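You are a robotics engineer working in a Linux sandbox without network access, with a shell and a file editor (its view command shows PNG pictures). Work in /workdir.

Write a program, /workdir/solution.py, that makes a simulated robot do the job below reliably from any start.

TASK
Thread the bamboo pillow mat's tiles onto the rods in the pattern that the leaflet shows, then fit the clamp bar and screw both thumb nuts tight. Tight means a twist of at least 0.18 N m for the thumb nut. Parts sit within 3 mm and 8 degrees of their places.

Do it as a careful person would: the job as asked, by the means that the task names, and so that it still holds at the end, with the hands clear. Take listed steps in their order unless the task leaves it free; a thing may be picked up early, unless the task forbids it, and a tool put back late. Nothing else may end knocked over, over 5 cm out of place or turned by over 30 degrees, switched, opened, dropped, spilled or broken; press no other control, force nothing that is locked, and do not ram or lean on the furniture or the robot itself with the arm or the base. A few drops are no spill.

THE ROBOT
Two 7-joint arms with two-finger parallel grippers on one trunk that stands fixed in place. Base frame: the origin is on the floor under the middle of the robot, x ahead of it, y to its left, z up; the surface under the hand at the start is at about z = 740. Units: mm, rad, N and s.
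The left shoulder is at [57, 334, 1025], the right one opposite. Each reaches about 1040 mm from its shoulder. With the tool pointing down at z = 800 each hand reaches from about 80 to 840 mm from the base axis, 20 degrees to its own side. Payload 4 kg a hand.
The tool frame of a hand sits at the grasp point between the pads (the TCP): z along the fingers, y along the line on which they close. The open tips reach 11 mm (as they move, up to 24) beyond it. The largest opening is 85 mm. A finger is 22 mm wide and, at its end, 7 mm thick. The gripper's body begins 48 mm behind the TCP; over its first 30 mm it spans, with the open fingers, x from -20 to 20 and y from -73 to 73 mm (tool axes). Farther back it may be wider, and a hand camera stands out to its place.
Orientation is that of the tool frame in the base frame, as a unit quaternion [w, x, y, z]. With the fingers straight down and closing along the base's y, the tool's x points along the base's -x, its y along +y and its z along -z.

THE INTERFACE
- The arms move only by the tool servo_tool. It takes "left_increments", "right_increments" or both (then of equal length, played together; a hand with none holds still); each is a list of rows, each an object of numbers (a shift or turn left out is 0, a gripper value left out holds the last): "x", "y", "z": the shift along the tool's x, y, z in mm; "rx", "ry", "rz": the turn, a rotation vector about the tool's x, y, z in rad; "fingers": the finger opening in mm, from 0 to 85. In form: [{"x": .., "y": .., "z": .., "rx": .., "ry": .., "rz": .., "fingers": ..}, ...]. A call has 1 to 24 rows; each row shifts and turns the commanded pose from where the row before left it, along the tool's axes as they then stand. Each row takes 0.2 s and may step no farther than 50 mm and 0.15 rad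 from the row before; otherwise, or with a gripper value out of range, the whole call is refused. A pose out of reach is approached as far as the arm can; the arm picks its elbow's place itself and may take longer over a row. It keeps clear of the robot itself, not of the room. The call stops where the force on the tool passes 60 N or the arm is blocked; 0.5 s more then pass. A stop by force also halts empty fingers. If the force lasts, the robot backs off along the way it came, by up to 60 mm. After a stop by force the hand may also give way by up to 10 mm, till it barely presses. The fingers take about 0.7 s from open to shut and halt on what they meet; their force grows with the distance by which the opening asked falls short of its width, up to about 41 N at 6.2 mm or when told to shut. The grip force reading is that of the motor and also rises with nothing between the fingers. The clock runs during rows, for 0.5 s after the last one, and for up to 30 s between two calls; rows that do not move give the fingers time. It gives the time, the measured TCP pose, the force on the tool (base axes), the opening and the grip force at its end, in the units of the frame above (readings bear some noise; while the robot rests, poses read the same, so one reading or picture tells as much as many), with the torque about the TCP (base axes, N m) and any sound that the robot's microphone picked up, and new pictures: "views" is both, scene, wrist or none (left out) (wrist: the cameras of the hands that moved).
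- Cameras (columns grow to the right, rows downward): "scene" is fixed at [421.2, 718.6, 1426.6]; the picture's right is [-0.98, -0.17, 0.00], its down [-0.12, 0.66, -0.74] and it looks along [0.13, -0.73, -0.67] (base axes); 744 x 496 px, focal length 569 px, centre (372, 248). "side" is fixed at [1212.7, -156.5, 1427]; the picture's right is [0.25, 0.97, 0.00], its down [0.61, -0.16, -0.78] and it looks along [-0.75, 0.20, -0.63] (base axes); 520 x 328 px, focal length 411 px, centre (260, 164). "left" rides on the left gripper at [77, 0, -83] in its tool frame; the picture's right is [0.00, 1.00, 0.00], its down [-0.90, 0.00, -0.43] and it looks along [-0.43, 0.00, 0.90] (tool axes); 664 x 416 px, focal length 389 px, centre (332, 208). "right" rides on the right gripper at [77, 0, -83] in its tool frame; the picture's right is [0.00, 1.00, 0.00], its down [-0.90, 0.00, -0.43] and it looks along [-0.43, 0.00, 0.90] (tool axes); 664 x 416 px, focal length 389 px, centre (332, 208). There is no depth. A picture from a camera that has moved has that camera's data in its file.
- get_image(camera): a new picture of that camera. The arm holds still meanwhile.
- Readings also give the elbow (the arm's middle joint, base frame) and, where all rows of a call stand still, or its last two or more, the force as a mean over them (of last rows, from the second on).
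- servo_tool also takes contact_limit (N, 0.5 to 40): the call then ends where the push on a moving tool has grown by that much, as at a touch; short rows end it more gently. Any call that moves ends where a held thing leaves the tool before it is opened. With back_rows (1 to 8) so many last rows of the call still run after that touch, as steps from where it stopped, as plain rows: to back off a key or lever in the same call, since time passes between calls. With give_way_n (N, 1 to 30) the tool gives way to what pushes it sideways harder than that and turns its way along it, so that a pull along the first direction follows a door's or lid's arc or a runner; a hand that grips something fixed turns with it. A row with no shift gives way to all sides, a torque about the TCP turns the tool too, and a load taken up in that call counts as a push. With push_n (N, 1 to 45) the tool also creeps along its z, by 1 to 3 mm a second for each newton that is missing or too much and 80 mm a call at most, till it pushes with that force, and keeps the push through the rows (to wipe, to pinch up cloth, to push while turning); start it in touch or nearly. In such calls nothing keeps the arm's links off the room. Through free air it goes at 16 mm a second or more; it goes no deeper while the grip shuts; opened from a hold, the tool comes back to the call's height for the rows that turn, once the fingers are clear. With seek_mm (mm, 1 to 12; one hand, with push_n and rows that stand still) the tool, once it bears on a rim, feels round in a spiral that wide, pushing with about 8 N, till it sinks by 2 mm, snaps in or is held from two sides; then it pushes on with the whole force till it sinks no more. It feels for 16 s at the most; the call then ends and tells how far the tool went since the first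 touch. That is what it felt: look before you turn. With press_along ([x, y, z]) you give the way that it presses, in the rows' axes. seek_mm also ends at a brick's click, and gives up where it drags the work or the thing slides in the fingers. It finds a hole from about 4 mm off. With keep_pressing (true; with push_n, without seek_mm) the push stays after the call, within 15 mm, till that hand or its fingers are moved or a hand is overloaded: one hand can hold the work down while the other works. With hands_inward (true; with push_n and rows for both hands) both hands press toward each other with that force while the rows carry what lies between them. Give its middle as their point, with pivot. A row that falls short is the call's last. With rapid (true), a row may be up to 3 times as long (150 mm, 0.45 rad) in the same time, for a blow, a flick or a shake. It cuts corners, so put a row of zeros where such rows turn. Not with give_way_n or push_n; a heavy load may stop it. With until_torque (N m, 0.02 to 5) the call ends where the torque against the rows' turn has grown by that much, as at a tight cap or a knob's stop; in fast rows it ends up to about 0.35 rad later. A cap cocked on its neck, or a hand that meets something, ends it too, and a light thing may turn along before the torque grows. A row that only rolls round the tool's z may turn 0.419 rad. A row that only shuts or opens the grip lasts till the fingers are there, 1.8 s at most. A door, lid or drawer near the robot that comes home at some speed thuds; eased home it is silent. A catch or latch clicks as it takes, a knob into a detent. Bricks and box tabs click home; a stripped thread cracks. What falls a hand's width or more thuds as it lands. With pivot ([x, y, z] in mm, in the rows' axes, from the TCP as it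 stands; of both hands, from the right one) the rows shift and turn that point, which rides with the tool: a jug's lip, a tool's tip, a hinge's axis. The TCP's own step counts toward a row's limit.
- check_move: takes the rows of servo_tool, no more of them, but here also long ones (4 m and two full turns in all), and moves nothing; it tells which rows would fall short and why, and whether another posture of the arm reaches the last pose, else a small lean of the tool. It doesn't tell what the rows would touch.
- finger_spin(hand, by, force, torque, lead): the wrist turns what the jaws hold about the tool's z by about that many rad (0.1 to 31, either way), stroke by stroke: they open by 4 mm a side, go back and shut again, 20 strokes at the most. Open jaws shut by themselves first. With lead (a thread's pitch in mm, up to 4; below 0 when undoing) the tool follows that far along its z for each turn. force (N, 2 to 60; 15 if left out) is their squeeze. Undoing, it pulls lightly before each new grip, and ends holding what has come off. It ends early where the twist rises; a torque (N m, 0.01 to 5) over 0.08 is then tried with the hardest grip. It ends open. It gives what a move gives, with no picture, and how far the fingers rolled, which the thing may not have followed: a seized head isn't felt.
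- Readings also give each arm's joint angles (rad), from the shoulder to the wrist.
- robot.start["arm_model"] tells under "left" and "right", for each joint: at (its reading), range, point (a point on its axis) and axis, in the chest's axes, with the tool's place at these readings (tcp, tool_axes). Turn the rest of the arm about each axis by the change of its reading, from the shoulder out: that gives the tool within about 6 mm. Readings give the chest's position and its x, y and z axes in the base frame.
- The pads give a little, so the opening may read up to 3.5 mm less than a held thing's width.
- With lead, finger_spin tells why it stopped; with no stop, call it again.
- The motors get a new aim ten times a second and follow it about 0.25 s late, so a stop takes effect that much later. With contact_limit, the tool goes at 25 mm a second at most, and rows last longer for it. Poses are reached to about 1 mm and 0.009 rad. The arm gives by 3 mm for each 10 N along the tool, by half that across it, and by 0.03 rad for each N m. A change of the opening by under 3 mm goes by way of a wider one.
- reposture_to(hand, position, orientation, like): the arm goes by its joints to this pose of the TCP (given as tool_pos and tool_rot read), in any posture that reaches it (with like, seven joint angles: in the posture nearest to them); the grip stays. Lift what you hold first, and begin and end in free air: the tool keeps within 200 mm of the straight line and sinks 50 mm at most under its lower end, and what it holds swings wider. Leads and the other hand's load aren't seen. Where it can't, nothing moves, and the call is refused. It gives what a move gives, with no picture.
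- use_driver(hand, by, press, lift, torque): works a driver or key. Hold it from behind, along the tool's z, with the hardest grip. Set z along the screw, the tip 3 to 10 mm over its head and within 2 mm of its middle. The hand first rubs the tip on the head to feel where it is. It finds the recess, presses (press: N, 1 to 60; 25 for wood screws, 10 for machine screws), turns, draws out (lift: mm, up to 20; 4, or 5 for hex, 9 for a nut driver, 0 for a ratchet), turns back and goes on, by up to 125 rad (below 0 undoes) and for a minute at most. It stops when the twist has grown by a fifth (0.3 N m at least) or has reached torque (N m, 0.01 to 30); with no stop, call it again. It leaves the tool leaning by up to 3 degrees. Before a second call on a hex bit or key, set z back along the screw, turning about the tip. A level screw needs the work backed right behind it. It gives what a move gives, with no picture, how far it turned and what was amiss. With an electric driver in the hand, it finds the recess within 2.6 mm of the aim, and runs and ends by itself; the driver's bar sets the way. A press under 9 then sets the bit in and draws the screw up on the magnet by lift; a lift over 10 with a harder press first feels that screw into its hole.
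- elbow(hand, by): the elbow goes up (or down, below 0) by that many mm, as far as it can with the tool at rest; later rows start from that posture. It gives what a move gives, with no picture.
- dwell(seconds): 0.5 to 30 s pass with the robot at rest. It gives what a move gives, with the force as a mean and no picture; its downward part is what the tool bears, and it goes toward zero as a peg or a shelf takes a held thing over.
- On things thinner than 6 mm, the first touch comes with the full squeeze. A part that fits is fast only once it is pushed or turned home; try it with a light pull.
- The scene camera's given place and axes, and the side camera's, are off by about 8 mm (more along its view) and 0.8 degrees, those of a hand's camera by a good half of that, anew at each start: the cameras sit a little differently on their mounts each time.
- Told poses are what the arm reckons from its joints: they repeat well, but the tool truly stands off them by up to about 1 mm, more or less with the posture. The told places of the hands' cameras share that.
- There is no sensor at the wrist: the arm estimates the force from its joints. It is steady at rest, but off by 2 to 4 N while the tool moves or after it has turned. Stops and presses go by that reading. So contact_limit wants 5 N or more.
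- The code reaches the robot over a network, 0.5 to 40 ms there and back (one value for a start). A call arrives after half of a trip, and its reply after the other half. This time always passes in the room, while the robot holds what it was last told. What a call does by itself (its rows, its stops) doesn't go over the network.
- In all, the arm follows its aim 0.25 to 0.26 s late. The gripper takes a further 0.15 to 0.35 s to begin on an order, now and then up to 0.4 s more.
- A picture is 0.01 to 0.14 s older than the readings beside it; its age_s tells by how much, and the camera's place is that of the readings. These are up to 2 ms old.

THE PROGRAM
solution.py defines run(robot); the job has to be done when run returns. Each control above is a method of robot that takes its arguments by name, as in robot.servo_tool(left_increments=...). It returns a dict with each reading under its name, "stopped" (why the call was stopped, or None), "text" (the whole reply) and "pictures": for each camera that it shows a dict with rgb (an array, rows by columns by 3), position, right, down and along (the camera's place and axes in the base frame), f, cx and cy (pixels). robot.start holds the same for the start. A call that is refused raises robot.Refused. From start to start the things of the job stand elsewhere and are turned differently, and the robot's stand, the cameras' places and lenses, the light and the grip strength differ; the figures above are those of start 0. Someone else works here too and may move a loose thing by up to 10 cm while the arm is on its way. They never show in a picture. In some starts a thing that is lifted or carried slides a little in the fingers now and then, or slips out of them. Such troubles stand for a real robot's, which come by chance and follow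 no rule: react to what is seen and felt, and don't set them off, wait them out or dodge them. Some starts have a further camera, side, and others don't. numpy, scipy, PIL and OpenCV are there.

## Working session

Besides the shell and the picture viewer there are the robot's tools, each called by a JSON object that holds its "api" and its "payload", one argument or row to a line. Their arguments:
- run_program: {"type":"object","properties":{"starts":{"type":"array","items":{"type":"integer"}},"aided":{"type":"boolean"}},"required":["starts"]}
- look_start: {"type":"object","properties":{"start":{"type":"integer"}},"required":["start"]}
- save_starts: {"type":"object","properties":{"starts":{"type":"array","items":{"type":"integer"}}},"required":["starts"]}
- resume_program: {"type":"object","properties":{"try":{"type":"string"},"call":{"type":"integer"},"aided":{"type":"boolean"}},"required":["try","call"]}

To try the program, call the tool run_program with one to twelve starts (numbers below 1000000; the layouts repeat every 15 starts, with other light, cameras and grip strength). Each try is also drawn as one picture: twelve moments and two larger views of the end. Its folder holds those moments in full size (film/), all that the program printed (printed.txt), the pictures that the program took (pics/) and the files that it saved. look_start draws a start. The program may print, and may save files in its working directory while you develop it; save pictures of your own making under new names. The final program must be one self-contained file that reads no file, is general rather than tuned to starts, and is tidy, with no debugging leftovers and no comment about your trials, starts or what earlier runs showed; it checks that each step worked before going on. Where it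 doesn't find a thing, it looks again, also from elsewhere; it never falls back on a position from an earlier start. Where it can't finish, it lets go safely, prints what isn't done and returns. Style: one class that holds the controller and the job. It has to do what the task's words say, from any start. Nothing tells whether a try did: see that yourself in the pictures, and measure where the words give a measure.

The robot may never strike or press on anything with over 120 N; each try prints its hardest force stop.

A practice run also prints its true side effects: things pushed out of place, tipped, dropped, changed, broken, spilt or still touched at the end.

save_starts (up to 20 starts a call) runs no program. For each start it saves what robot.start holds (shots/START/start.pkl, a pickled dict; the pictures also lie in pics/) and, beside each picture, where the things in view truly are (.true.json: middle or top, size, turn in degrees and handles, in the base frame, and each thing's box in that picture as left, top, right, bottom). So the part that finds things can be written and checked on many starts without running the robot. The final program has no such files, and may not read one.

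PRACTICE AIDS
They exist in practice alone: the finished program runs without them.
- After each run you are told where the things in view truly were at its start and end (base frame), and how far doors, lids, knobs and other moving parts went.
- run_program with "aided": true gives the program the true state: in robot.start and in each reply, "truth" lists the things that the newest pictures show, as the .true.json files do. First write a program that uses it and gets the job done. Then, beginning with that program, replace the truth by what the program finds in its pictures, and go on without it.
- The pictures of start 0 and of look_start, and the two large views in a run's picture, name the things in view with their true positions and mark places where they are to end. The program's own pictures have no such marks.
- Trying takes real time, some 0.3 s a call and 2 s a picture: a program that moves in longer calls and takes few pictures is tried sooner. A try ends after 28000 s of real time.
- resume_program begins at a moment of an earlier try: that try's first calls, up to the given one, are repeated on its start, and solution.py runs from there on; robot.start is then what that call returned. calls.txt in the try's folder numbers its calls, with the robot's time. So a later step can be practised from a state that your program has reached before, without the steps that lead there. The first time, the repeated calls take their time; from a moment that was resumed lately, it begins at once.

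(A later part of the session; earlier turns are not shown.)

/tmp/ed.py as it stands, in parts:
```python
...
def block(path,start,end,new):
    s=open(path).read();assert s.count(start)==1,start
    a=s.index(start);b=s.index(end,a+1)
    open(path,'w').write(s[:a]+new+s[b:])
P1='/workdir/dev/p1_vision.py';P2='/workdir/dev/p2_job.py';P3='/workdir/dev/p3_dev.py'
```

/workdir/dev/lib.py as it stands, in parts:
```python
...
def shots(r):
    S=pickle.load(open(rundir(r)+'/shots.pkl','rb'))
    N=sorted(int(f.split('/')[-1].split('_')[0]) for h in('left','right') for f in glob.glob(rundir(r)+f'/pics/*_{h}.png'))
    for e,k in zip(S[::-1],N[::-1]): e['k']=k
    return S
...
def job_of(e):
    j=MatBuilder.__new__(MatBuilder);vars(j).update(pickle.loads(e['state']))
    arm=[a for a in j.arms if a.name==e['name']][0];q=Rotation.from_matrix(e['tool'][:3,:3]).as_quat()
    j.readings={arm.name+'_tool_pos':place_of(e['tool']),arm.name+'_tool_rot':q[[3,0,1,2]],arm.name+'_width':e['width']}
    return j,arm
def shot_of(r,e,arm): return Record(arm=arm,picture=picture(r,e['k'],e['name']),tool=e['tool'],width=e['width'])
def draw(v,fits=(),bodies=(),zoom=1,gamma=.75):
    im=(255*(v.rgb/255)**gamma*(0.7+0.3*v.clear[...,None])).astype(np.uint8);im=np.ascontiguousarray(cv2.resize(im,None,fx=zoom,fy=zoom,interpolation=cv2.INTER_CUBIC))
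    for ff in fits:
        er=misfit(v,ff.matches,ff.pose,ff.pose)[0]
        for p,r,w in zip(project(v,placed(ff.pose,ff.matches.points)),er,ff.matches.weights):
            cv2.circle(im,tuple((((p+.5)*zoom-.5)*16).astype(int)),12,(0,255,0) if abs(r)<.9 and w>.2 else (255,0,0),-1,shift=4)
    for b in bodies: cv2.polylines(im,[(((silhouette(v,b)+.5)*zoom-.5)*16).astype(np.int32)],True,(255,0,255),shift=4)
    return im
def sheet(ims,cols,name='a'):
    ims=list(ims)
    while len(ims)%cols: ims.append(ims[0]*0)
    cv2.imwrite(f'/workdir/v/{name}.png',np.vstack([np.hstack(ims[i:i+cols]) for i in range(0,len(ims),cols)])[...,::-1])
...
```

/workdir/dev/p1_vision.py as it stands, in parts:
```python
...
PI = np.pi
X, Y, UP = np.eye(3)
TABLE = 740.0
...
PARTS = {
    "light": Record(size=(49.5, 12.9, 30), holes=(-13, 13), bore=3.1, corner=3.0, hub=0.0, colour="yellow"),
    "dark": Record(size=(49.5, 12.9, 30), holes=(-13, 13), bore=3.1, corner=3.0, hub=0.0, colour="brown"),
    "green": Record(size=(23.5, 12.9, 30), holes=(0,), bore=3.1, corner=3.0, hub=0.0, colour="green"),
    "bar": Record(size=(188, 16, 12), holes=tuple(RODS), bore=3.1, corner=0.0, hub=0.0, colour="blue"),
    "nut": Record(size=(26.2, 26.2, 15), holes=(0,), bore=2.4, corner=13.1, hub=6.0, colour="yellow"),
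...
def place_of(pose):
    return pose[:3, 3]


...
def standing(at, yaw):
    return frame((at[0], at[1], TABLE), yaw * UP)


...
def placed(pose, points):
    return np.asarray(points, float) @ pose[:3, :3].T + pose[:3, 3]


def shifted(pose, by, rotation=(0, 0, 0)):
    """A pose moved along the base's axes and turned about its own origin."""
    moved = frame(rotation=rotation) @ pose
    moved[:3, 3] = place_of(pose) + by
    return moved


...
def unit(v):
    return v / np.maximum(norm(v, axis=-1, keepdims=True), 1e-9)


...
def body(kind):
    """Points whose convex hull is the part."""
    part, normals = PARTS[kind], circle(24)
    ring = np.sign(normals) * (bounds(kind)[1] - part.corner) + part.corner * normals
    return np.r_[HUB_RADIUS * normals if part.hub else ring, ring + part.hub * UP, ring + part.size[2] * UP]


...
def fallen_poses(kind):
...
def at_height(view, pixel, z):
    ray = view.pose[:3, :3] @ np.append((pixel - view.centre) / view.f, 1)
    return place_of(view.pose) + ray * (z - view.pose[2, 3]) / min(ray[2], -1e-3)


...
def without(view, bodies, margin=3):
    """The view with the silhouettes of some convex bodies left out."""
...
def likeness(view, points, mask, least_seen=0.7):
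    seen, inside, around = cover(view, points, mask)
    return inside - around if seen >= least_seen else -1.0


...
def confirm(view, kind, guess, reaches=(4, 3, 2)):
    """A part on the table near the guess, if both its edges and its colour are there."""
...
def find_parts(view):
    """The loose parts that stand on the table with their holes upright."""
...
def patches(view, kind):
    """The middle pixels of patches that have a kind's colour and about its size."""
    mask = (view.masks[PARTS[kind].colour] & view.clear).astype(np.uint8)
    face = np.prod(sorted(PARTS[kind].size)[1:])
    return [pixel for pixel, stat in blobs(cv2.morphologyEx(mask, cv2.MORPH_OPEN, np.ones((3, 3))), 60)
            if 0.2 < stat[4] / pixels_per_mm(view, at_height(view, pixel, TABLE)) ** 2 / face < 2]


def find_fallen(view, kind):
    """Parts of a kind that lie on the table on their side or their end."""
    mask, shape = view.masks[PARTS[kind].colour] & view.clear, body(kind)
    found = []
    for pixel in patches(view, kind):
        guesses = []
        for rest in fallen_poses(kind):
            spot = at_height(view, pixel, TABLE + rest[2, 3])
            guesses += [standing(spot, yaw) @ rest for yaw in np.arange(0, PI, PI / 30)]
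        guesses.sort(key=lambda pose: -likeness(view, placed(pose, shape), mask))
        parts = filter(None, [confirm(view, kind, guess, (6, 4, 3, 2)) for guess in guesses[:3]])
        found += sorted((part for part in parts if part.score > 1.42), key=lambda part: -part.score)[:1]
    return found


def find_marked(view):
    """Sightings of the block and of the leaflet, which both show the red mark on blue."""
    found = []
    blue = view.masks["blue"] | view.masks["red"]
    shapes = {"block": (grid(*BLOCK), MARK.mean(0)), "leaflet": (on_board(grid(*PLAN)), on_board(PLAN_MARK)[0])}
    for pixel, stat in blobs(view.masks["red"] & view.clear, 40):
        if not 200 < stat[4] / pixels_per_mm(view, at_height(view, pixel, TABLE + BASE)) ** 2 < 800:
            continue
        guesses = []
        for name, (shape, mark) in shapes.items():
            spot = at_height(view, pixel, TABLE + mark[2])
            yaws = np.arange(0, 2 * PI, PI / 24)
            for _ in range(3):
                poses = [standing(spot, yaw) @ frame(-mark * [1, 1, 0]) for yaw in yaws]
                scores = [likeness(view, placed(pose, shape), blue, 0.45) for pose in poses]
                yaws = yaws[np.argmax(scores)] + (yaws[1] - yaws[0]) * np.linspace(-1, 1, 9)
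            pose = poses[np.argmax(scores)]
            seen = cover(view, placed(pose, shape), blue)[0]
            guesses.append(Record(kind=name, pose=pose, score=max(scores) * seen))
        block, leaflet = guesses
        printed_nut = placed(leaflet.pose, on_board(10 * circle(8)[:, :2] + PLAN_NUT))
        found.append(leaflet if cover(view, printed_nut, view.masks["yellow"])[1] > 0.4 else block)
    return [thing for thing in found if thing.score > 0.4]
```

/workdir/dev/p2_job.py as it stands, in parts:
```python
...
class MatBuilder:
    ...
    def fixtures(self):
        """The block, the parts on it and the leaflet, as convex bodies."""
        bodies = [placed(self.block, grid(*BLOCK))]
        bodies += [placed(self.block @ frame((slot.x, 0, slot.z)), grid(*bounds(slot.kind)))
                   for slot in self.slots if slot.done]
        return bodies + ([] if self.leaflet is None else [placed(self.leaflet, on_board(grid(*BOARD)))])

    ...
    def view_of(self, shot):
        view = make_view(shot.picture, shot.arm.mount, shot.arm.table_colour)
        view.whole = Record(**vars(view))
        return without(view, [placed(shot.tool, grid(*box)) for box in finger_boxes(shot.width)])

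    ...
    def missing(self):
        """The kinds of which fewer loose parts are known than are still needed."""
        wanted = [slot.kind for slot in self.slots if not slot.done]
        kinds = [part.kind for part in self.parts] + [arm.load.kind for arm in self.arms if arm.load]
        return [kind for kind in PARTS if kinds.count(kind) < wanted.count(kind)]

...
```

```bash
cd /workdir; cat /tmp/v6.py; echo ------; cat /tmp/v7.py; echo ------; cat dev/lib.py; echo -----; cat /tmp/ed.py; echo ----; cat dev/e6.py; echo -----; cat dev/e8.py; echo ----; cat build.py
```

```text
exec(open('/workdir/dev/lib.py').read())
R='020_start36';S=shots(R)
for e in S:
    if not 350<e['n']<420: continue
    j,arm=job_of(e);v=j.view_of(shot_of(R,e,arm))
    bars=[p for p in j.parts if p.kind=='bar']
    if e['tag']=='pick':
        g=shifted(bars[0].pose,0*UP);g=shifted(g,(TABLE-placed(g,body('bar'))[:,2].min())*UP)
        f=fit(v,MODELS['bar'],g,(ON_TABLE@abs(g[:3,:3])).ravel(),(10,7,5,3,2));er=misfit(v,f.matches,f.pose,f.pose)[0]
        c=confirm(v,'bar',bars[0].pose,(10,7,5,3,2))
        print(e['n'],'pick',round(f.score,2),place_of(f.pose),c and round(c.score,2),'err',np.percentile(er,[10,25,50,75,90]))
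    else:
        print(e['n'],[(place_of(p.pose),round(p.score,2)) for p in find_fallen(without(v,j.fixtures()),'bar')], cover(v,placed(standing((482.9,144.9),np.radians(158.9))@frame((0,0,8),PI/2*X),body('bar')),v.masks['blue'])[0].__round__(2))
------
exec(open('/workdir/dev/lib.py').read())
R='020_start36';S=shots(R)
V={}
for e in S:
    if e['n'] in (353,355,363,369,383,386,393):
        j,arm=job_of(e);V[e['n']]=without(j.view_of(shot_of(R,e,arm)),j.fixtures())
ims=[]
for n in (353,355,363,369,383,386):
    v=V[n];g=standing((478,148),np.radians(158.9))@on_side('bar')
    f=fit(v,MODELS['bar'],g,(ON_TABLE@abs(g[:3,:3])).ravel(),(10,7,5,3,2))
    print(n,round(f.score,2),place_of(f.pose),cover(v,placed(f.pose,body('bar')),v.masks['blue']))
    c=project(v,place_of(f.pose));im=draw(v,fits=[f],zoom=2)
    im=cv2.getRectSubPix(im,(600,460),tuple(map(float,2*c)));cv2.putText(im,str(n),(5,20),0,.6,(255,0,0),2);ims.append(im)
sheet(ims,2)
for w,h in product((15,16,17),(12,13,14,15)):
    PARTS['bar'].size=(188,w,h);M=part_model('bar');out=[]
    for n,v in V.items():
        g=standing((478,148),np.radians(158.9))@on_side('bar')
        out.append(fit(v,M,g,(ON_TABLE@abs(g[:3,:3])).ravel(),(10,7,5,3,2)).score)
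    print(w,h,(100*np.array(out)).round())
------
import pickle,json,glob,sys,time
exec(open('/workdir/dev/p1_vision.py').read()+open('/workdir/dev/p2_job.py').read())
np.set_printoptions(suppress=True,precision=1,linewidth=170)
def rundir(r): return sorted(glob.glob(f'/workdir/runs/{r}*'),key=len)[0] if not r.startswith('/') else r
def shots(r):
    S=pickle.load(open(rundir(r)+'/shots.pkl','rb'))
    N=sorted(int(f.split('/')[-1].split('_')[0]) for h in('left','right') for f in glob.glob(rundir(r)+f'/pics/*_{h}.png'))
    for e,k in zip(S[::-1],N[::-1]): e['k']=k
    return S
def picture(r,n,name):
    b=f'{rundir(r)}/pics/{n:03d}_{name}';p=json.load(open(b+'.json'));p['rgb']=cv2.imread(b+'.png')[...,::-1].copy();return p
def job_of(e):
    j=MatBuilder.__new__(MatBuilder);vars(j).update(pickle.loads(e['state']))
    arm=[a for a in j.arms if a.name==e['name']][0];q=Rotation.from_matrix(e['tool'][:3,:3]).as_quat()
    j.readings={arm.name+'_tool_pos':place_of(e['tool']),arm.name+'_tool_rot':q[[3,0,1,2]],arm.name+'_width':e['width']}
    return j,arm
def shot_of(r,e,arm): return Record(arm=arm,picture=picture(r,e['k'],e['name']),tool=e['tool'],width=e['width'])
def draw(v,fits=(),bodies=(),zoom=1,gamma=.75):
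    im=(255*(v.rgb/255)**gamma*(0.7+0.3*v.clear[...,None])).astype(np.uint8);im=np.ascontiguousarray(cv2.resize(im,None,fx=zoom,fy=zoom,interpolation=cv2.INTER_CUBIC))
    for ff in fits:
        er=misfit(v,ff.matches,ff.pose,ff.pose)[0]
        for p,r,w in zip(project(v,placed(ff.pose,ff.matches.points)),er,ff.matches.weights):
            cv2.circle(im,tuple((((p+.5)*zoom-.5)*16).astype(int)),12,(0,255,0) if abs(r)<.9 and w>.2 else (255,0,0),-1,shift=4)
    for b in bodies: cv2.polylines(im,[(((silhouette(v,b)+.5)*zoom-.5)*16).astype(np.int32)],True,(255,0,255),shift=4)
    return im
def sheet(ims,cols,name='a'):
    ims=list(ims)
    while len(ims)%cols: ims.append(ims[0]*0)
    cv2.imwrite(f'/workdir/v/{name}.png',np.vstack([np.hstack(ims[i:i+cols]) for i in range(0,len(ims),cols)])[...,::-1])
def top_view(j,extra=()):
    im=np.full((1000,1300,3),235,np.uint8);P=lambda p:np.c_[650-p[:,1],1150-p[:,0]].astype(np.int32)
    for p in P(j.leaflet_points()): cv2.circle(im,tuple(map(int,p)),1,(0,0,0),-1)
    cv2.fillConvexPoly(im,cv2.convexHull(P(placed(j.block,grid(*BLOCK)))),(80,100,200))
    col=dict(light=(220,190,100),dark=(120,70,40),green=(50,160,50),bar=(60,60,255),nut=(230,200,0))
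    for q in j.parts: cv2.fillConvexPoly(im,cv2.convexHull(P(placed(q.pose,body(q.kind)))),col[q.kind])
    for a in j.arms: cv2.circle(im,tuple(map(int,P(a.shoulder[None])[0])),715,(200,0,0),1)
    return im
def state(R,n):
    j=MatBuilder.__new__(MatBuilder);vars(j).update(pickle.load(open(f'{rundir(R)}/state{n}.pkl','rb')));return j
-----
def sub(path, *pairs):
    s=open(path).read()
    for a,b in zip(pairs[::2],pairs[1::2]):
        assert s.count(a)==1,(s.count(a),a[:80])
        s=s.replace(a,b)
    open(path,'w').write(s)
def block(path,start,end,new):
    s=open(path).read();assert s.count(start)==1,start
    a=s.index(start);b=s.index(end,a+1)
    open(path,'w').write(s[:a]+new+s[b:])
P1='/workdir/dev/p1_vision.py';P2='/workdir/dev/p2_job.py';P3='/workdir/dev/p3_dev.py'
----


START = int(os.getcwd().split('start')[-1]) if 'start' in os.getcwd() else 0
RNG = np.random.default_rng(START)
PENDING = [False]
LIMIT = 5200


class Dropper(Dev):
    def install(self, slot):
        PENDING[0] = slot.kind in ('bar', 'nut') or RNG.random() < 0.55
        super().install(slot)

    def servo(self, arm, rows, aim, **options):
        if PENDING[0] and arm.load and not options and len(rows) > 8:
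            PENDING[0] = False
            k = int(RNG.integers(5, len(rows) - 1))
            rows[k]['fingers'] = arm.opening = arm.load.width + 14
            log('  DROP x ->', f'{k}/{len(rows)}')
        return super().servo(arm, rows, aim, **options)

    def fasten(self, slot):
        slot.done = True
        return True


def experiment(job):
    log('start', START)
    if 150 <= START < 200:
        job.__class__ = Dropper
    job.run()
-----


START = int(os.getcwd().split('start')[-1]) if 'start' in os.getcwd() else 0
RNG = np.random.default_rng(START)
TEST = 150 <= START < 200
LIMIT = 1500 if TEST else 9000
for _name in ('measure_turn', 'square'):
    setattr(Dev, _name, traced(_name))


class Twister(Dev):
    def let_go(self, arm):
        if arm.load.kind == 'green' and norm(place_of(inv(self.block) @ arm.aim)[1]) < 10:
            turn = RNG.choice([-1, 1]) * RNG.choice([0.12, 0.2, 0.35, 0.8])
            centre = place_of(arm.aim @ arm.load.held)
            self.play(arm, [frame(centre, k * turn / 8 * UP) @ frame(-centre) @ arm.aim for k in range(1, 9)])
            log('  TWIST x ->', round(turn, 2))
        super().let_go(arm)


def experiment(job):
    log('start', START)
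    if TEST:
        job.__class__ = Twister
        job.survey()
        job.search(lambda: job.leaflet is not None and not job.missing(), place_of(job.block))
        for slot in job.slots[:5]:
            job.install(slot)
        log('askew', [s.name for s in job.askew])
        job.park(job.active)
    else:
        job.run()
----
"""build.py final | dev [resume_state.pkl] [experiment.py]"""
import sys,os
s=open('dev/p1_vision.py').read()+open('dev/p2_job.py').read()
if sys.argv[1]=='dev':
    res=[os.path.abspath(a) for a in sys.argv[2:] if a.endswith('.pkl')]
    s+=open('dev/p3_dev.py').read()+f'\nRESUME = {res[0] if res else None!r}\n'
    for a in sys.argv[2:]:
        if a.endswith('.py'): s+=open(a).read()
open('solution.py','w').write(s);compile(s,'solution.py','exec')
```

```bash
cd /workdir; cp dev/p1_vision.py bak/p1_021.py; cp dev/p2_job.py bak/p2_021.py; sed -i 's/size=(188, 16, 12)/size=(188, 16, 13)/' dev/p1_vision.py; grep -n '"bar": Rec' dev/p1_vision.py; time python3 /tmp/v6.py
```

```text
41:    "bar": Record(size=(188, 16, 13), holes=tuple(RODS), bore=3.1, corner=0.0, hub=0.0, colour="blue"),
353 [] 1.0
355 [(array([474.8, 149.6, 748. ]), np.float64(1.61))] 1.0
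357 [] 0.0
359 [] 0.09
361 [] 0.68
363 [(array([473.5, 151.2, 748. ]), np.float64(1.56))] 1.0
365 [] 0.33
367 [] 0.04
369 [(array([466.5, 152.5, 748. ]), np.float64(1.49))] 1.0
372 [] 0.0
374 [(array([504.8, 139.9, 748.1]), np.float64(1.45))] 0.62
376 [] 0.0
379 [] 0.0
381 [] 0.0
383 [(array([482.9, 144.5, 747.9]), np.float64(1.47))] 0.89
386 pick 0.99 [477.1 147.9 748.3] 1.92 err [-0.3 -0.2 -0.   0.1  0.2]
393 pick 0.99 [476.3 145.3 748.2] 1.9 err [-0.2 -0.1  0.   0.2  0.4]
400 pick 1.0 [476.3 145.1 748.2] 1.96 err [-0.2 -0.1  0.   0.2  0.3]
407 pick 1.0 [476.5 145.4 748.4] 1.96 err [-0.2 -0.1  0.   0.2  0.4]
414 pick 0.94 [485.3 141.6 748.5] 1.81 err [-0.4 -0.1  0.   0.2  0.3]
real	0m1.603s
user	0m1.689s
sys	0m0.103s
```

```bash
cd /workdir; cat > /tmp/v8.py <<'EOF'
exec(open('/workdir/dev/lib.py').read())
R='020_start36';S=shots(R)
for e in S:
    if e['n'] not in (353,355,361,363,369,374,383): continue
    j,arm=job_of(e);view=without(j.view_of(shot_of(R,e,arm)),j.fixtures());kind='bar'
    mask, shape = view.masks[PARTS[kind].colour] & view.clear, body(kind)
    for pixel in patches(view,kind):
        guesses=[]
        for rest in fallen_poses(kind):
            spot = at_height(view, pixel, TABLE + rest[2, 3])
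            guesses += [standing(spot, yaw) @ rest for yaw in np.arange(0, PI, PI / 30)]
        guesses.sort(key=lambda pose: -likeness(view, placed(pose, shape), mask))
        print(e['n'],spot,[round(likeness(view,placed(g,shape),mask),2) for g in guesses[:3]])
        for rs in ((6,4,3,2),(10,7,5,3,2),(16,10,7,5,3,2),(24,16,10,6,4,3,2)):
            print('   ',rs,[(lambda c:c and (place_of(c.pose)[:2].round().tolist(),round(c.score,2)))(confirm(view,kind,g,rs)) for g in guesses[:3]])
EOF
python3 /tmp/v8.py | sed 's/np.float64//g'
```

```text
353 [471.2 155.9 748. ] [(0.57), (0.56), (0.18)]
    (6, 4, 3, 2) [([468.0, 151.0], (1.36)), ([467.0, 151.0], (1.37)), None]
    (10, 7, 5, 3, 2) [([472.0, 150.0], (1.4)), ([468.0, 151.0], (1.36)), None]
    (16, 10, 7, 5, 3, 2) [([479.0, 147.0], (1.66)), ([471.0, 150.0], (1.4)), ([468.0, 151.0], (1.36))]
    (24, 16, 10, 6, 4, 3, 2) [([479.0, 147.0], (1.66)), ([479.0, 147.0], (1.66)), ([479.0, 147.0], (1.66))]
355 [474.  157.2 748. ] [(0.56), (0.55), (0.26)]
    (6, 4, 3, 2) [([475.0, 150.0], (1.61)), ([471.0, 151.0], (1.52)), None]
    (10, 7, 5, 3, 2) [([475.0, 150.0], (1.61)), ([475.0, 150.0], (1.61)), None]
    (16, 10, 7, 5, 3, 2) [([480.0, 147.0], (1.96)), ([480.0, 147.0], (1.96)), ([475.0, 150.0], (1.61))]
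    (24, 16, 10, 6, 4, 3, 2) [([480.0, 147.0], (1.96)), ([480.0, 147.0], (1.96)), ([480.0, 147.0], (1.96))]
361 [510.8 144.4 748. ] [(0.51), (0.5), (0.24)]
    (6, 4, 3, 2) [([509.0, 138.0], (1.33)), ([512.0, 137.0], (1.37)), None]
    (10, 7, 5, 3, 2) [([514.0, 136.0], (1.4)), ([514.0, 136.0], (1.4)), ([515.0, 135.0], (1.4))]
    (16, 10, 7, 5, 3, 2) [([521.0, 133.0], (1.38)), ([521.0, 133.0], (1.37)), ([520.0, 133.0], (1.39))]
    (24, 16, 10, 6, 4, 3, 2) [([521.0, 133.0], (1.38)), ([521.0, 133.0], (1.38)), ([521.0, 133.0], (1.38))]
363 [476.7 157.3 748. ] [(0.58), (0.57), (0.25)]
    (6, 4, 3, 2) [([473.0, 151.0], (1.56)), ([474.0, 151.0], (1.55)), None]
    (10, 7, 5, 3, 2) [([479.0, 149.0], (1.85)), ([479.0, 149.0], (1.85)), ([479.0, 149.0], (1.85))]
    (16, 10, 7, 5, 3, 2) [([479.0, 149.0], (1.85)), ([479.0, 149.0], (1.84)), ([479.0, 149.0], (1.85))]
    (24, 16, 10, 6, 4, 3, 2) [([479.0, 149.0], (1.85)), ([479.0, 149.0], (1.85)), ([479.0, 149.0], (1.85))]
369 [468.7 159.  748. ] [(0.58), (0.57), (0.22)]
    (6, 4, 3, 2) [([467.0, 152.0], (1.48)), ([467.0, 152.0], (1.49)), None]
    (10, 7, 5, 3, 2) [([467.0, 152.0], (1.48)), ([468.0, 152.0], (1.48)), None]
    (16, 10, 7, 5, 3, 2) [([468.0, 152.0], (1.46)), ([467.0, 152.0], (1.49)), ([468.0, 152.0], (1.47))]
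    (24, 16, 10, 6, 4, 3, 2) [([468.0, 152.0], (1.49)), ([470.0, 151.0], (1.49)), ([470.0, 151.0], (1.49))]
374 [507.6 145.2 748. ] [(0.68), (0.62), (0.4)]
    (6, 4, 3, 2) [([505.0, 140.0], (1.45)), ([505.0, 140.0], (1.45)), None]
    (10, 7, 5, 3, 2) [([505.0, 140.0], (1.45)), ([505.0, 140.0], (1.45)), ([505.0, 140.0], (1.45))]
    (16, 10, 7, 5, 3, 2) [([511.0, 138.0], (1.26)), ([505.0, 140.0], (1.45)), ([505.0, 140.0], (1.45))]
    (24, 16, 10, 6, 4, 3, 2) [([511.0, 138.0], (1.26)), ([511.0, 138.0], (1.26)), ([511.0, 138.0], (1.26))]
383 [486.2 150.2 748. ] [(0.62), (0.61), (0.2)]
    (6, 4, 3, 2) [([483.0, 145.0], (1.47)), ([481.0, 145.0], (1.47)), None]
    (10, 7, 5, 3, 2) [([482.0, 145.0], (1.47)), ([478.0, 146.0], (1.5)), None]
    (16, 10, 7, 5, 3, 2) [([479.0, 146.0], (1.5)), ([478.0, 147.0], (1.49)), ([482.0, 145.0], (1.44))]
    (24, 16, 10, 6, 4, 3, 2) [([478.0, 147.0], (1.5)), ([477.0, 147.0], (1.46)), ([477.0, 147.0], (1.44))]
```

```bash
cd /workdir; cat > /tmp/e1.py <<'EOF'
exec(open('/tmp/ed.py').read())
block(P1,'def find_fallen(view, kind):','def find_marked(view):','''def nudged(view, kind, pose):
    """The pose on the table nearby in which a part's silhouette lies best on its colour."""
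    mask, shape = view.masks[PARTS[kind].colour], body(kind)
    along = unit(pose[:3, int(abs(pose[2, 0]) > 0.5)] * [1, 1, 0])
    moves = np.array([PARTS[kind].size[0] / 8 * along, 4 * np.cross(UP, along)])
    for share in (1, 1, 0.5, 0.25):
        poses = [shifted(pose, share * np.dot(ways[:2], moves), share * ways[2] * 0.05 * UP)
                 for ways in product((0, -1, 1), repeat=3)]
        pose = max(poses, key=lambda pose: likeness(view, placed(pose, shape), mask, 0.5))
    return pose


def find_fallen(view, kind):
    """Parts of a kind that lie on the table on their side or their end."""
    mask, shape = view.masks[PARTS[kind].colour] & view.clear, body(kind)
    found = []
    for pixel in patches(view, kind):
        guesses = []
        for rest in fallen_poses(kind):
            spot = at_height(view, pixel, TABLE + rest[2, 3])
            guesses += [standing(spot, yaw) @ rest for yaw in np.arange(0, PI, PI / 30)]
        guesses.sort(key=lambda pose: -likeness(view, placed(pose, shape), mask))
        parts = filter(None, [confirm(view, kind, nudged(view, kind, guess), (6, 4, 3, 2)) for guess in guesses[:3]])
        found += sorted((part for part in parts if part.score > 1.42), key=lambda part: -part.score)[:1]
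    return found


''')
EOF
python3 /tmp/e1.py; time python3 /tmp/v6.py| sed 's/np.float64//g'; ls runs
```

```text
353 [(array([478.5, 147. , 748.2]), (1.66))] 1.0
355 [(array([480.5, 147.4, 748.1]), (1.96))] 1.0
357 [] 0.0
359 [] 0.09
361 [(array([477.6, 149.8, 748. ]), (1.57))] 0.68
363 [(array([479., 149., 748.]), (1.85))] 1.0
365 [] 0.33
367 [] 0.04
369 [(array([472.9, 150. , 748. ]), (1.52))] 1.0
372 [] 0.0
374 [(array([480.5, 149.1, 748.2]), (1.54))] 0.62
376 [] 0.0
379 [] 0.0
381 [] 0.0
383 [(array([477.6, 146.6, 747.9]), (1.47))] 0.89
386 pick 0.99 [477.1 147.9 748.3] 1.92 err [-0.3 -0.2 -0.   0.1  0.2]
393 pick 0.99 [476.3 145.3 748.2] 1.9 err [-0.2 -0.1  0.   0.2  0.4]
400 pick 1.0 [476.3 145.1 748.2] 1.96 err [-0.2 -0.1  0.   0.2  0.3]
407 pick 1.0 [476.5 145.4 748.4] 1.96 err [-0.2 -0.1  0.   0.2  0.4]
414 pick 0.94 [485.3 141.6 748.5] 1.81 err [-0.4 -0.1  0.   0.2  0.3]
002_start4
003_start4
004_start4
005_start4
006_start4
007_start4
007_start6
008_start4
009_start4
010_start4
011_start0
011_start11
011_start13
011_start6
012_start0
013_start102
013_start104
013_start107
013_start11
013_start114
013_start6
014_start102
014_start103
014_start107
014_start11
014_start114
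014_start6
015_start0
015_start1
015_start150
015_start152
015_start157
015_start160
015_start163
015_start164
015_start3
015_start5
015_start8
015_start9
016_start165
016_start167
016_start172
017_start166
017_start168
017_start173
017_start175
018_start106
018_start108
018_start111
018_start122
018_start166
018_start175
019_start109
019_start112
019_start115
019_start116
019_start117
019_start118
019_start119
019_start93
020_start30
020_start31
020_start32
020_start35
020_start36
020_start38
020_start39
020_start41
020_start42
020_start44
020_start48
020_start51
021_start154
021_start156
021_start161
021_start179
real	0m1.736s
user	0m1.802s
sys	0m0.134s
```

```bash
cd /workdir; grep -n "def nudged" dev/p1_vision.py; cat > /tmp/v9.py <<'EOF'
exec(open('/workdir/dev/lib.py').read())
old={}
exec(open('/workdir/bak/p1_019.py').read(),old)
tot=[0,0,0]
for R in ('016_start165','016_start167','016_start172','015_start157','015_start160','015_start163','015_start164'):
    try: S=shots(R)
    except Exception as ex: print(R,ex);continue
    for e in S:
        if e['tag'] not in ('search','shoot_at'): continue
        try: j,arm=job_of(e)
        except Exception as ex: continue
        if j.block is None or not j.missing() or not any(s.done for s in j.slots): continue
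        v=without(j.view_of(shot_of(R,e,arm)),j.fixtures())
        v=without(v,[placed(p.pose,body(p.kind)) for p in j.parts+find_parts(v)])
        for k in j.missing():
            a=old['find_fallen'](v,k);b=find_fallen(v,k)
            if a or b:
                f=lambda L:[(place_of(p.pose).round().tolist(),round(float(p.score),2)) for p in L]
                print(R[-3:],e['n'],k,f(a),f(b))
EOF
python3 - <<'EOF'
exec(open('/workdir/dev/lib.py').read())
from collections import Counter
print(Counter(e['tag'] for e in shots('016_start165')))
EOF
time python3 /tmp/v9.py
```

```text
630:def nudged(view, kind, pose):
Counter({'shoot_at': 67, 'mat_views': 19, 'pick': 15, 'line_up': 7, 'set_down': 2})
165 61 light [([582.0, 44.0, 746.0], 1.42)] []
165 63 light [([582.0, 46.0, 747.0], 1.66)] [([582.0, 46.0, 746.0], 1.65)]
165 66 light [([583.0, 44.0, 747.0], 1.71)] [([583.0, 44.0, 746.0], 1.71)]
165 69 light [([583.0, 45.0, 746.0], 1.43)] [([582.0, 45.0, 746.0], 1.45)]
165 116 dark [] [([629.0, 121.0, 765.0], 1.43)]
165 137 dark [([615.0, 149.0, 746.0], 1.42)] []
165 256 dark [([434.0, 23.0, 746.0], 1.89)] [([434.0, 23.0, 746.0], 1.88)]
165 258 dark [([434.0, 23.0, 746.0], 1.82)] [([434.0, 23.0, 746.0], 1.83)]
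165 261 dark [([434.0, 22.0, 746.0], 1.74)] [([434.0, 22.0, 746.0], 1.76)]
165 264 dark [([434.0, 23.0, 745.0], 1.73)] [([434.0, 23.0, 746.0], 1.67)]
165 318 dark [([614.0, 103.0, 765.0], 1.51)] [([614.0, 103.0, 765.0], 1.52)]
167 63 light [([480.0, -147.0, 746.0], 1.66)] [([479.0, -117.0, 746.0], 1.61)]
167 65 light [([479.0, -146.0, 746.0], 1.55)] [([479.0, -146.0, 746.0], 1.55)]
167 68 light [([477.0, -117.0, 747.0], 1.58)] [([477.0, -117.0, 746.0], 1.57)]
167 71 light [([479.0, -117.0, 747.0], 1.75)] [([479.0, -117.0, 746.0], 1.74)]
167 119 dark [([470.0, -16.0, 747.0], 1.52)] [([471.0, -16.0, 747.0], 1.46)]
167 236 light [] [([507.0, -131.0, 765.0], 1.42)]
167 270 green [([551.0, -12.0, 752.0], 1.64)] [([551.0, -12.0, 752.0], 1.64)]
172 61 light [([535.0, 14.0, 746.0], 1.88)] [([535.0, 14.0, 746.0], 1.88)]
172 63 light [([534.0, 15.0, 746.0], 1.9)] [([534.0, 15.0, 746.0], 1.89)]
172 66 light [([534.0, 15.0, 746.0], 1.8)] [([534.0, 15.0, 746.0], 1.81)]
172 69 light [([534.0, 14.0, 747.0], 1.91)] [([534.0, 14.0, 747.0], 1.92)]
172 122 green [([656.0, 53.0, 746.0], 1.71)] [([655.0, 53.0, 746.0], 1.74)]
172 125 green [([655.0, 54.0, 746.0], 1.62)] [([655.0, 54.0, 746.0], 1.63)]
172 130 green [([655.0, 53.0, 746.0], 1.49)] [([655.0, 53.0, 746.0], 1.54)]
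172 205 dark [([676.0, 65.0, 765.0], 1.46)] [([676.0, 65.0, 765.0], 1.46)]
172 232 light [([540.0, 118.0, 746.0], 1.67)] [([540.0, 118.0, 746.0], 1.67)]
172 234 light [([541.0, 118.0, 746.0], 1.9)] [([541.0, 118.0, 746.0], 1.91)]
172 237 light [([540.0, 119.0, 746.0], 1.82)] [([540.0, 119.0, 746.0], 1.83)]
172 240 light [([540.0, 118.0, 747.0], 1.91)] [([540.0, 118.0, 746.0], 1.91)]
157 104 light [([738.0, 73.0, 746.0], 1.71)] [([738.0, 73.0, 746.0], 1.7)]
157 107 light [([738.0, 72.0, 746.0], 1.72)] [([738.0, 72.0, 746.0], 1.73)]
157 110 light [([737.0, 72.0, 747.0], 1.72)] [([737.0, 72.0, 746.0], 1.68)]
157 182 green [([539.0, 139.0, 746.0], 1.65)] [([539.0, 139.0, 746.0], 1.64)]
157 184 green [([539.0, 138.0, 746.0], 1.74)] [([539.0, 138.0, 746.0], 1.73)]
157 187 green [([539.0, 138.0, 746.0], 1.74)] [([539.0, 138.0, 746.0], 1.74)]
157 190 green [([539.0, 139.0, 746.0], 1.79)] [([539.0, 139.0, 746.0], 1.79)]
157 275 green [([515.0, 143.0, 746.0], 1.8)] [([515.0, 143.0, 746.0], 1.78)]
157 405 light [([515.0, -61.0, 765.0], 1.63)] [([516.0, -61.0, 765.0], 1.62)]
160 133 green [([380.0, 229.0, 752.0], 1.95)] [([380.0, 229.0, 752.0], 1.95)]
160 153 green [([379.0, 229.0, 751.0], 1.82)] [([379.0, 229.0, 752.0], 1.83)]
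160 182 dark [([432.0, -44.0, 746.0], 1.75)] [([432.0, -44.0, 746.0], 1.75)]
160 184 dark [([432.0, -44.0, 745.0], 1.83)] [([433.0, -44.0, 746.0], 1.83)]
160 187 dark [([432.0, -44.0, 746.0], 1.77)] [([432.0, -45.0, 746.0], 1.76)]
160 190 dark [([459.0, -64.0, 765.0], 1.52)] [([459.0, -64.0, 765.0], 1.55)]
160 216 dark [] [([434.0, -43.0, 746.0], 1.51)]
160 218 dark [] [([434.0, -44.0, 746.0], 1.53)]
160 250 light [([461.0, -36.0, 747.0], 1.89)] [([462.0, -37.0, 746.0], 1.87)]
160 252 light [([462.0, -38.0, 746.0], 1.82)] [([462.0, -38.0, 746.0], 1.83)]
160 255 light [([462.0, -35.0, 747.0], 1.71)] [([462.0, -35.0, 746.0], 1.69)]
160 258 light [([461.0, -36.0, 747.0], 1.92)] [([461.0, -36.0, 747.0], 1.92)]
160 284 green [([541.0, -162.0, 751.0], 1.5)] [([541.0, -162.0, 752.0], 1.5)]
160 292 green [([543.0, -163.0, 751.0], 1.64)] [([542.0, -163.0, 752.0], 1.63)]
160 334 light [([713.0, 81.0, 747.0], 1.81)] [([713.0, 81.0, 746.0], 1.83)]
160 337 light [([714.0, 81.0, 746.0], 1.8)] [([714.0, 81.0, 746.0], 1.8)]
160 342 light [([712.0, 81.0, 746.0], 1.72)] [([712.0, 81.0, 746.0], 1.72)]
160 370 dark [] [([432.0, -44.0, 746.0], 1.5)]
160 372 dark [] [([433.0, -44.0, 746.0], 1.55)]
160 438 green [([439.0, 62.0, 746.0], 1.85)] [([439.0, 62.0, 746.0], 1.85)]
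160 485 light [([699.0, 97.0, 747.0], 1.85)] [([700.0, 127.0, 746.0], 1.85)]
160 544 dark [([432.0, -45.0, 745.0], 1.88)] [([432.0, -45.0, 746.0], 1.87)]
163 115 light [([398.0, -118.0, 747.0], 1.43)] [([398.0, -118.0, 746.0], 1.44)]
163 198 dark [([560.0, 46.0, 746.0], 1.91)] [([560.0, 46.0, 746.0], 1.91)]
163 207 dark [([561.0, 46.0, 745.0], 1.87)] [([560.0, 46.0, 746.0], 1.87)]
163 233 dark [([479.0, 59.0, 744.0], 1.92)] [([478.0, 59.0, 746.0], 1.88)]
163 352 dark [([443.0, 3.0, 746.0], 1.81)] [([443.0, 3.0, 746.0], 1.8)]
163 571 light [] [([650.0, 544.0, 765.0], 1.44)]
163 631 light [([661.0, 318.0, 765.0], 1.43)] [([666.0, 317.0, 765.0], 1.48)]
163 646 light [([651.0, 543.0, 765.0], 1.46)] []
163 692 light [] [([650.0, 544.0, 765.0], 1.48)]
164 82 light [([532.0, -72.0, 746.0], 1.75)] [([532.0, -72.0, 746.0], 1.75)]
164 85 light [([531.0, -72.0, 746.0], 1.82)] [([531.0, -72.0, 746.0], 1.82)]
164 92 light [([531.0, -72.0, 747.0], 1.8)] [([531.0, -72.0, 747.0], 1.8)]
164 188 dark [([707.0, -210.0, 746.0], 1.71)] [([707.0, -210.0, 746.0], 1.73)]
164 190 dark [([708.0, -211.0, 746.0], 1.9)] [([708.0, -211.0, 746.0], 1.89)]
164 193 dark [([707.0, -210.0, 746.0], 1.8)] [([707.0, -210.0, 746.0], 1.8)]
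164 196 dark [([708.0, -210.0, 745.0], 1.71)] [([708.0, -210.0, 746.0], 1.7)]
164 268 light [] [([482.0, 15.0, 746.0], 1.46)]
164 278 light [([481.0, 14.0, 747.0], 1.81)] [([481.0, 15.0, 746.0], 1.81)]
real	2m20.682s
user	2m16.481s
sys	0m2.996s
```

```bash
cd /workdir; cat > /tmp/v10.py <<'EOF'
exec(open('/workdir/dev/lib.py').read())
ims=[]
for R,n,k in (('015_start163',571,'light'),('015_start163',631,'light'),('016_start167',236,'light'),('016_start165',116,'dark')):
    e=[e for e in shots(R) if e['n']==n][0]
    j,arm=job_of(e)
    v=without(j.view_of(shot_of(R,e,arm)),j.fixtures())
    v=without(v,[placed(p.pose,body(p.kind)) for p in j.parts+find_parts(v)])
    b=find_fallen(v,k)
    ims.append(draw(v,bodies=[placed(p.pose,body(k)) for p in b]))
sheet(ims,2)
EOF
python3 /tmp/v10.py
```

```text
(no output)
```

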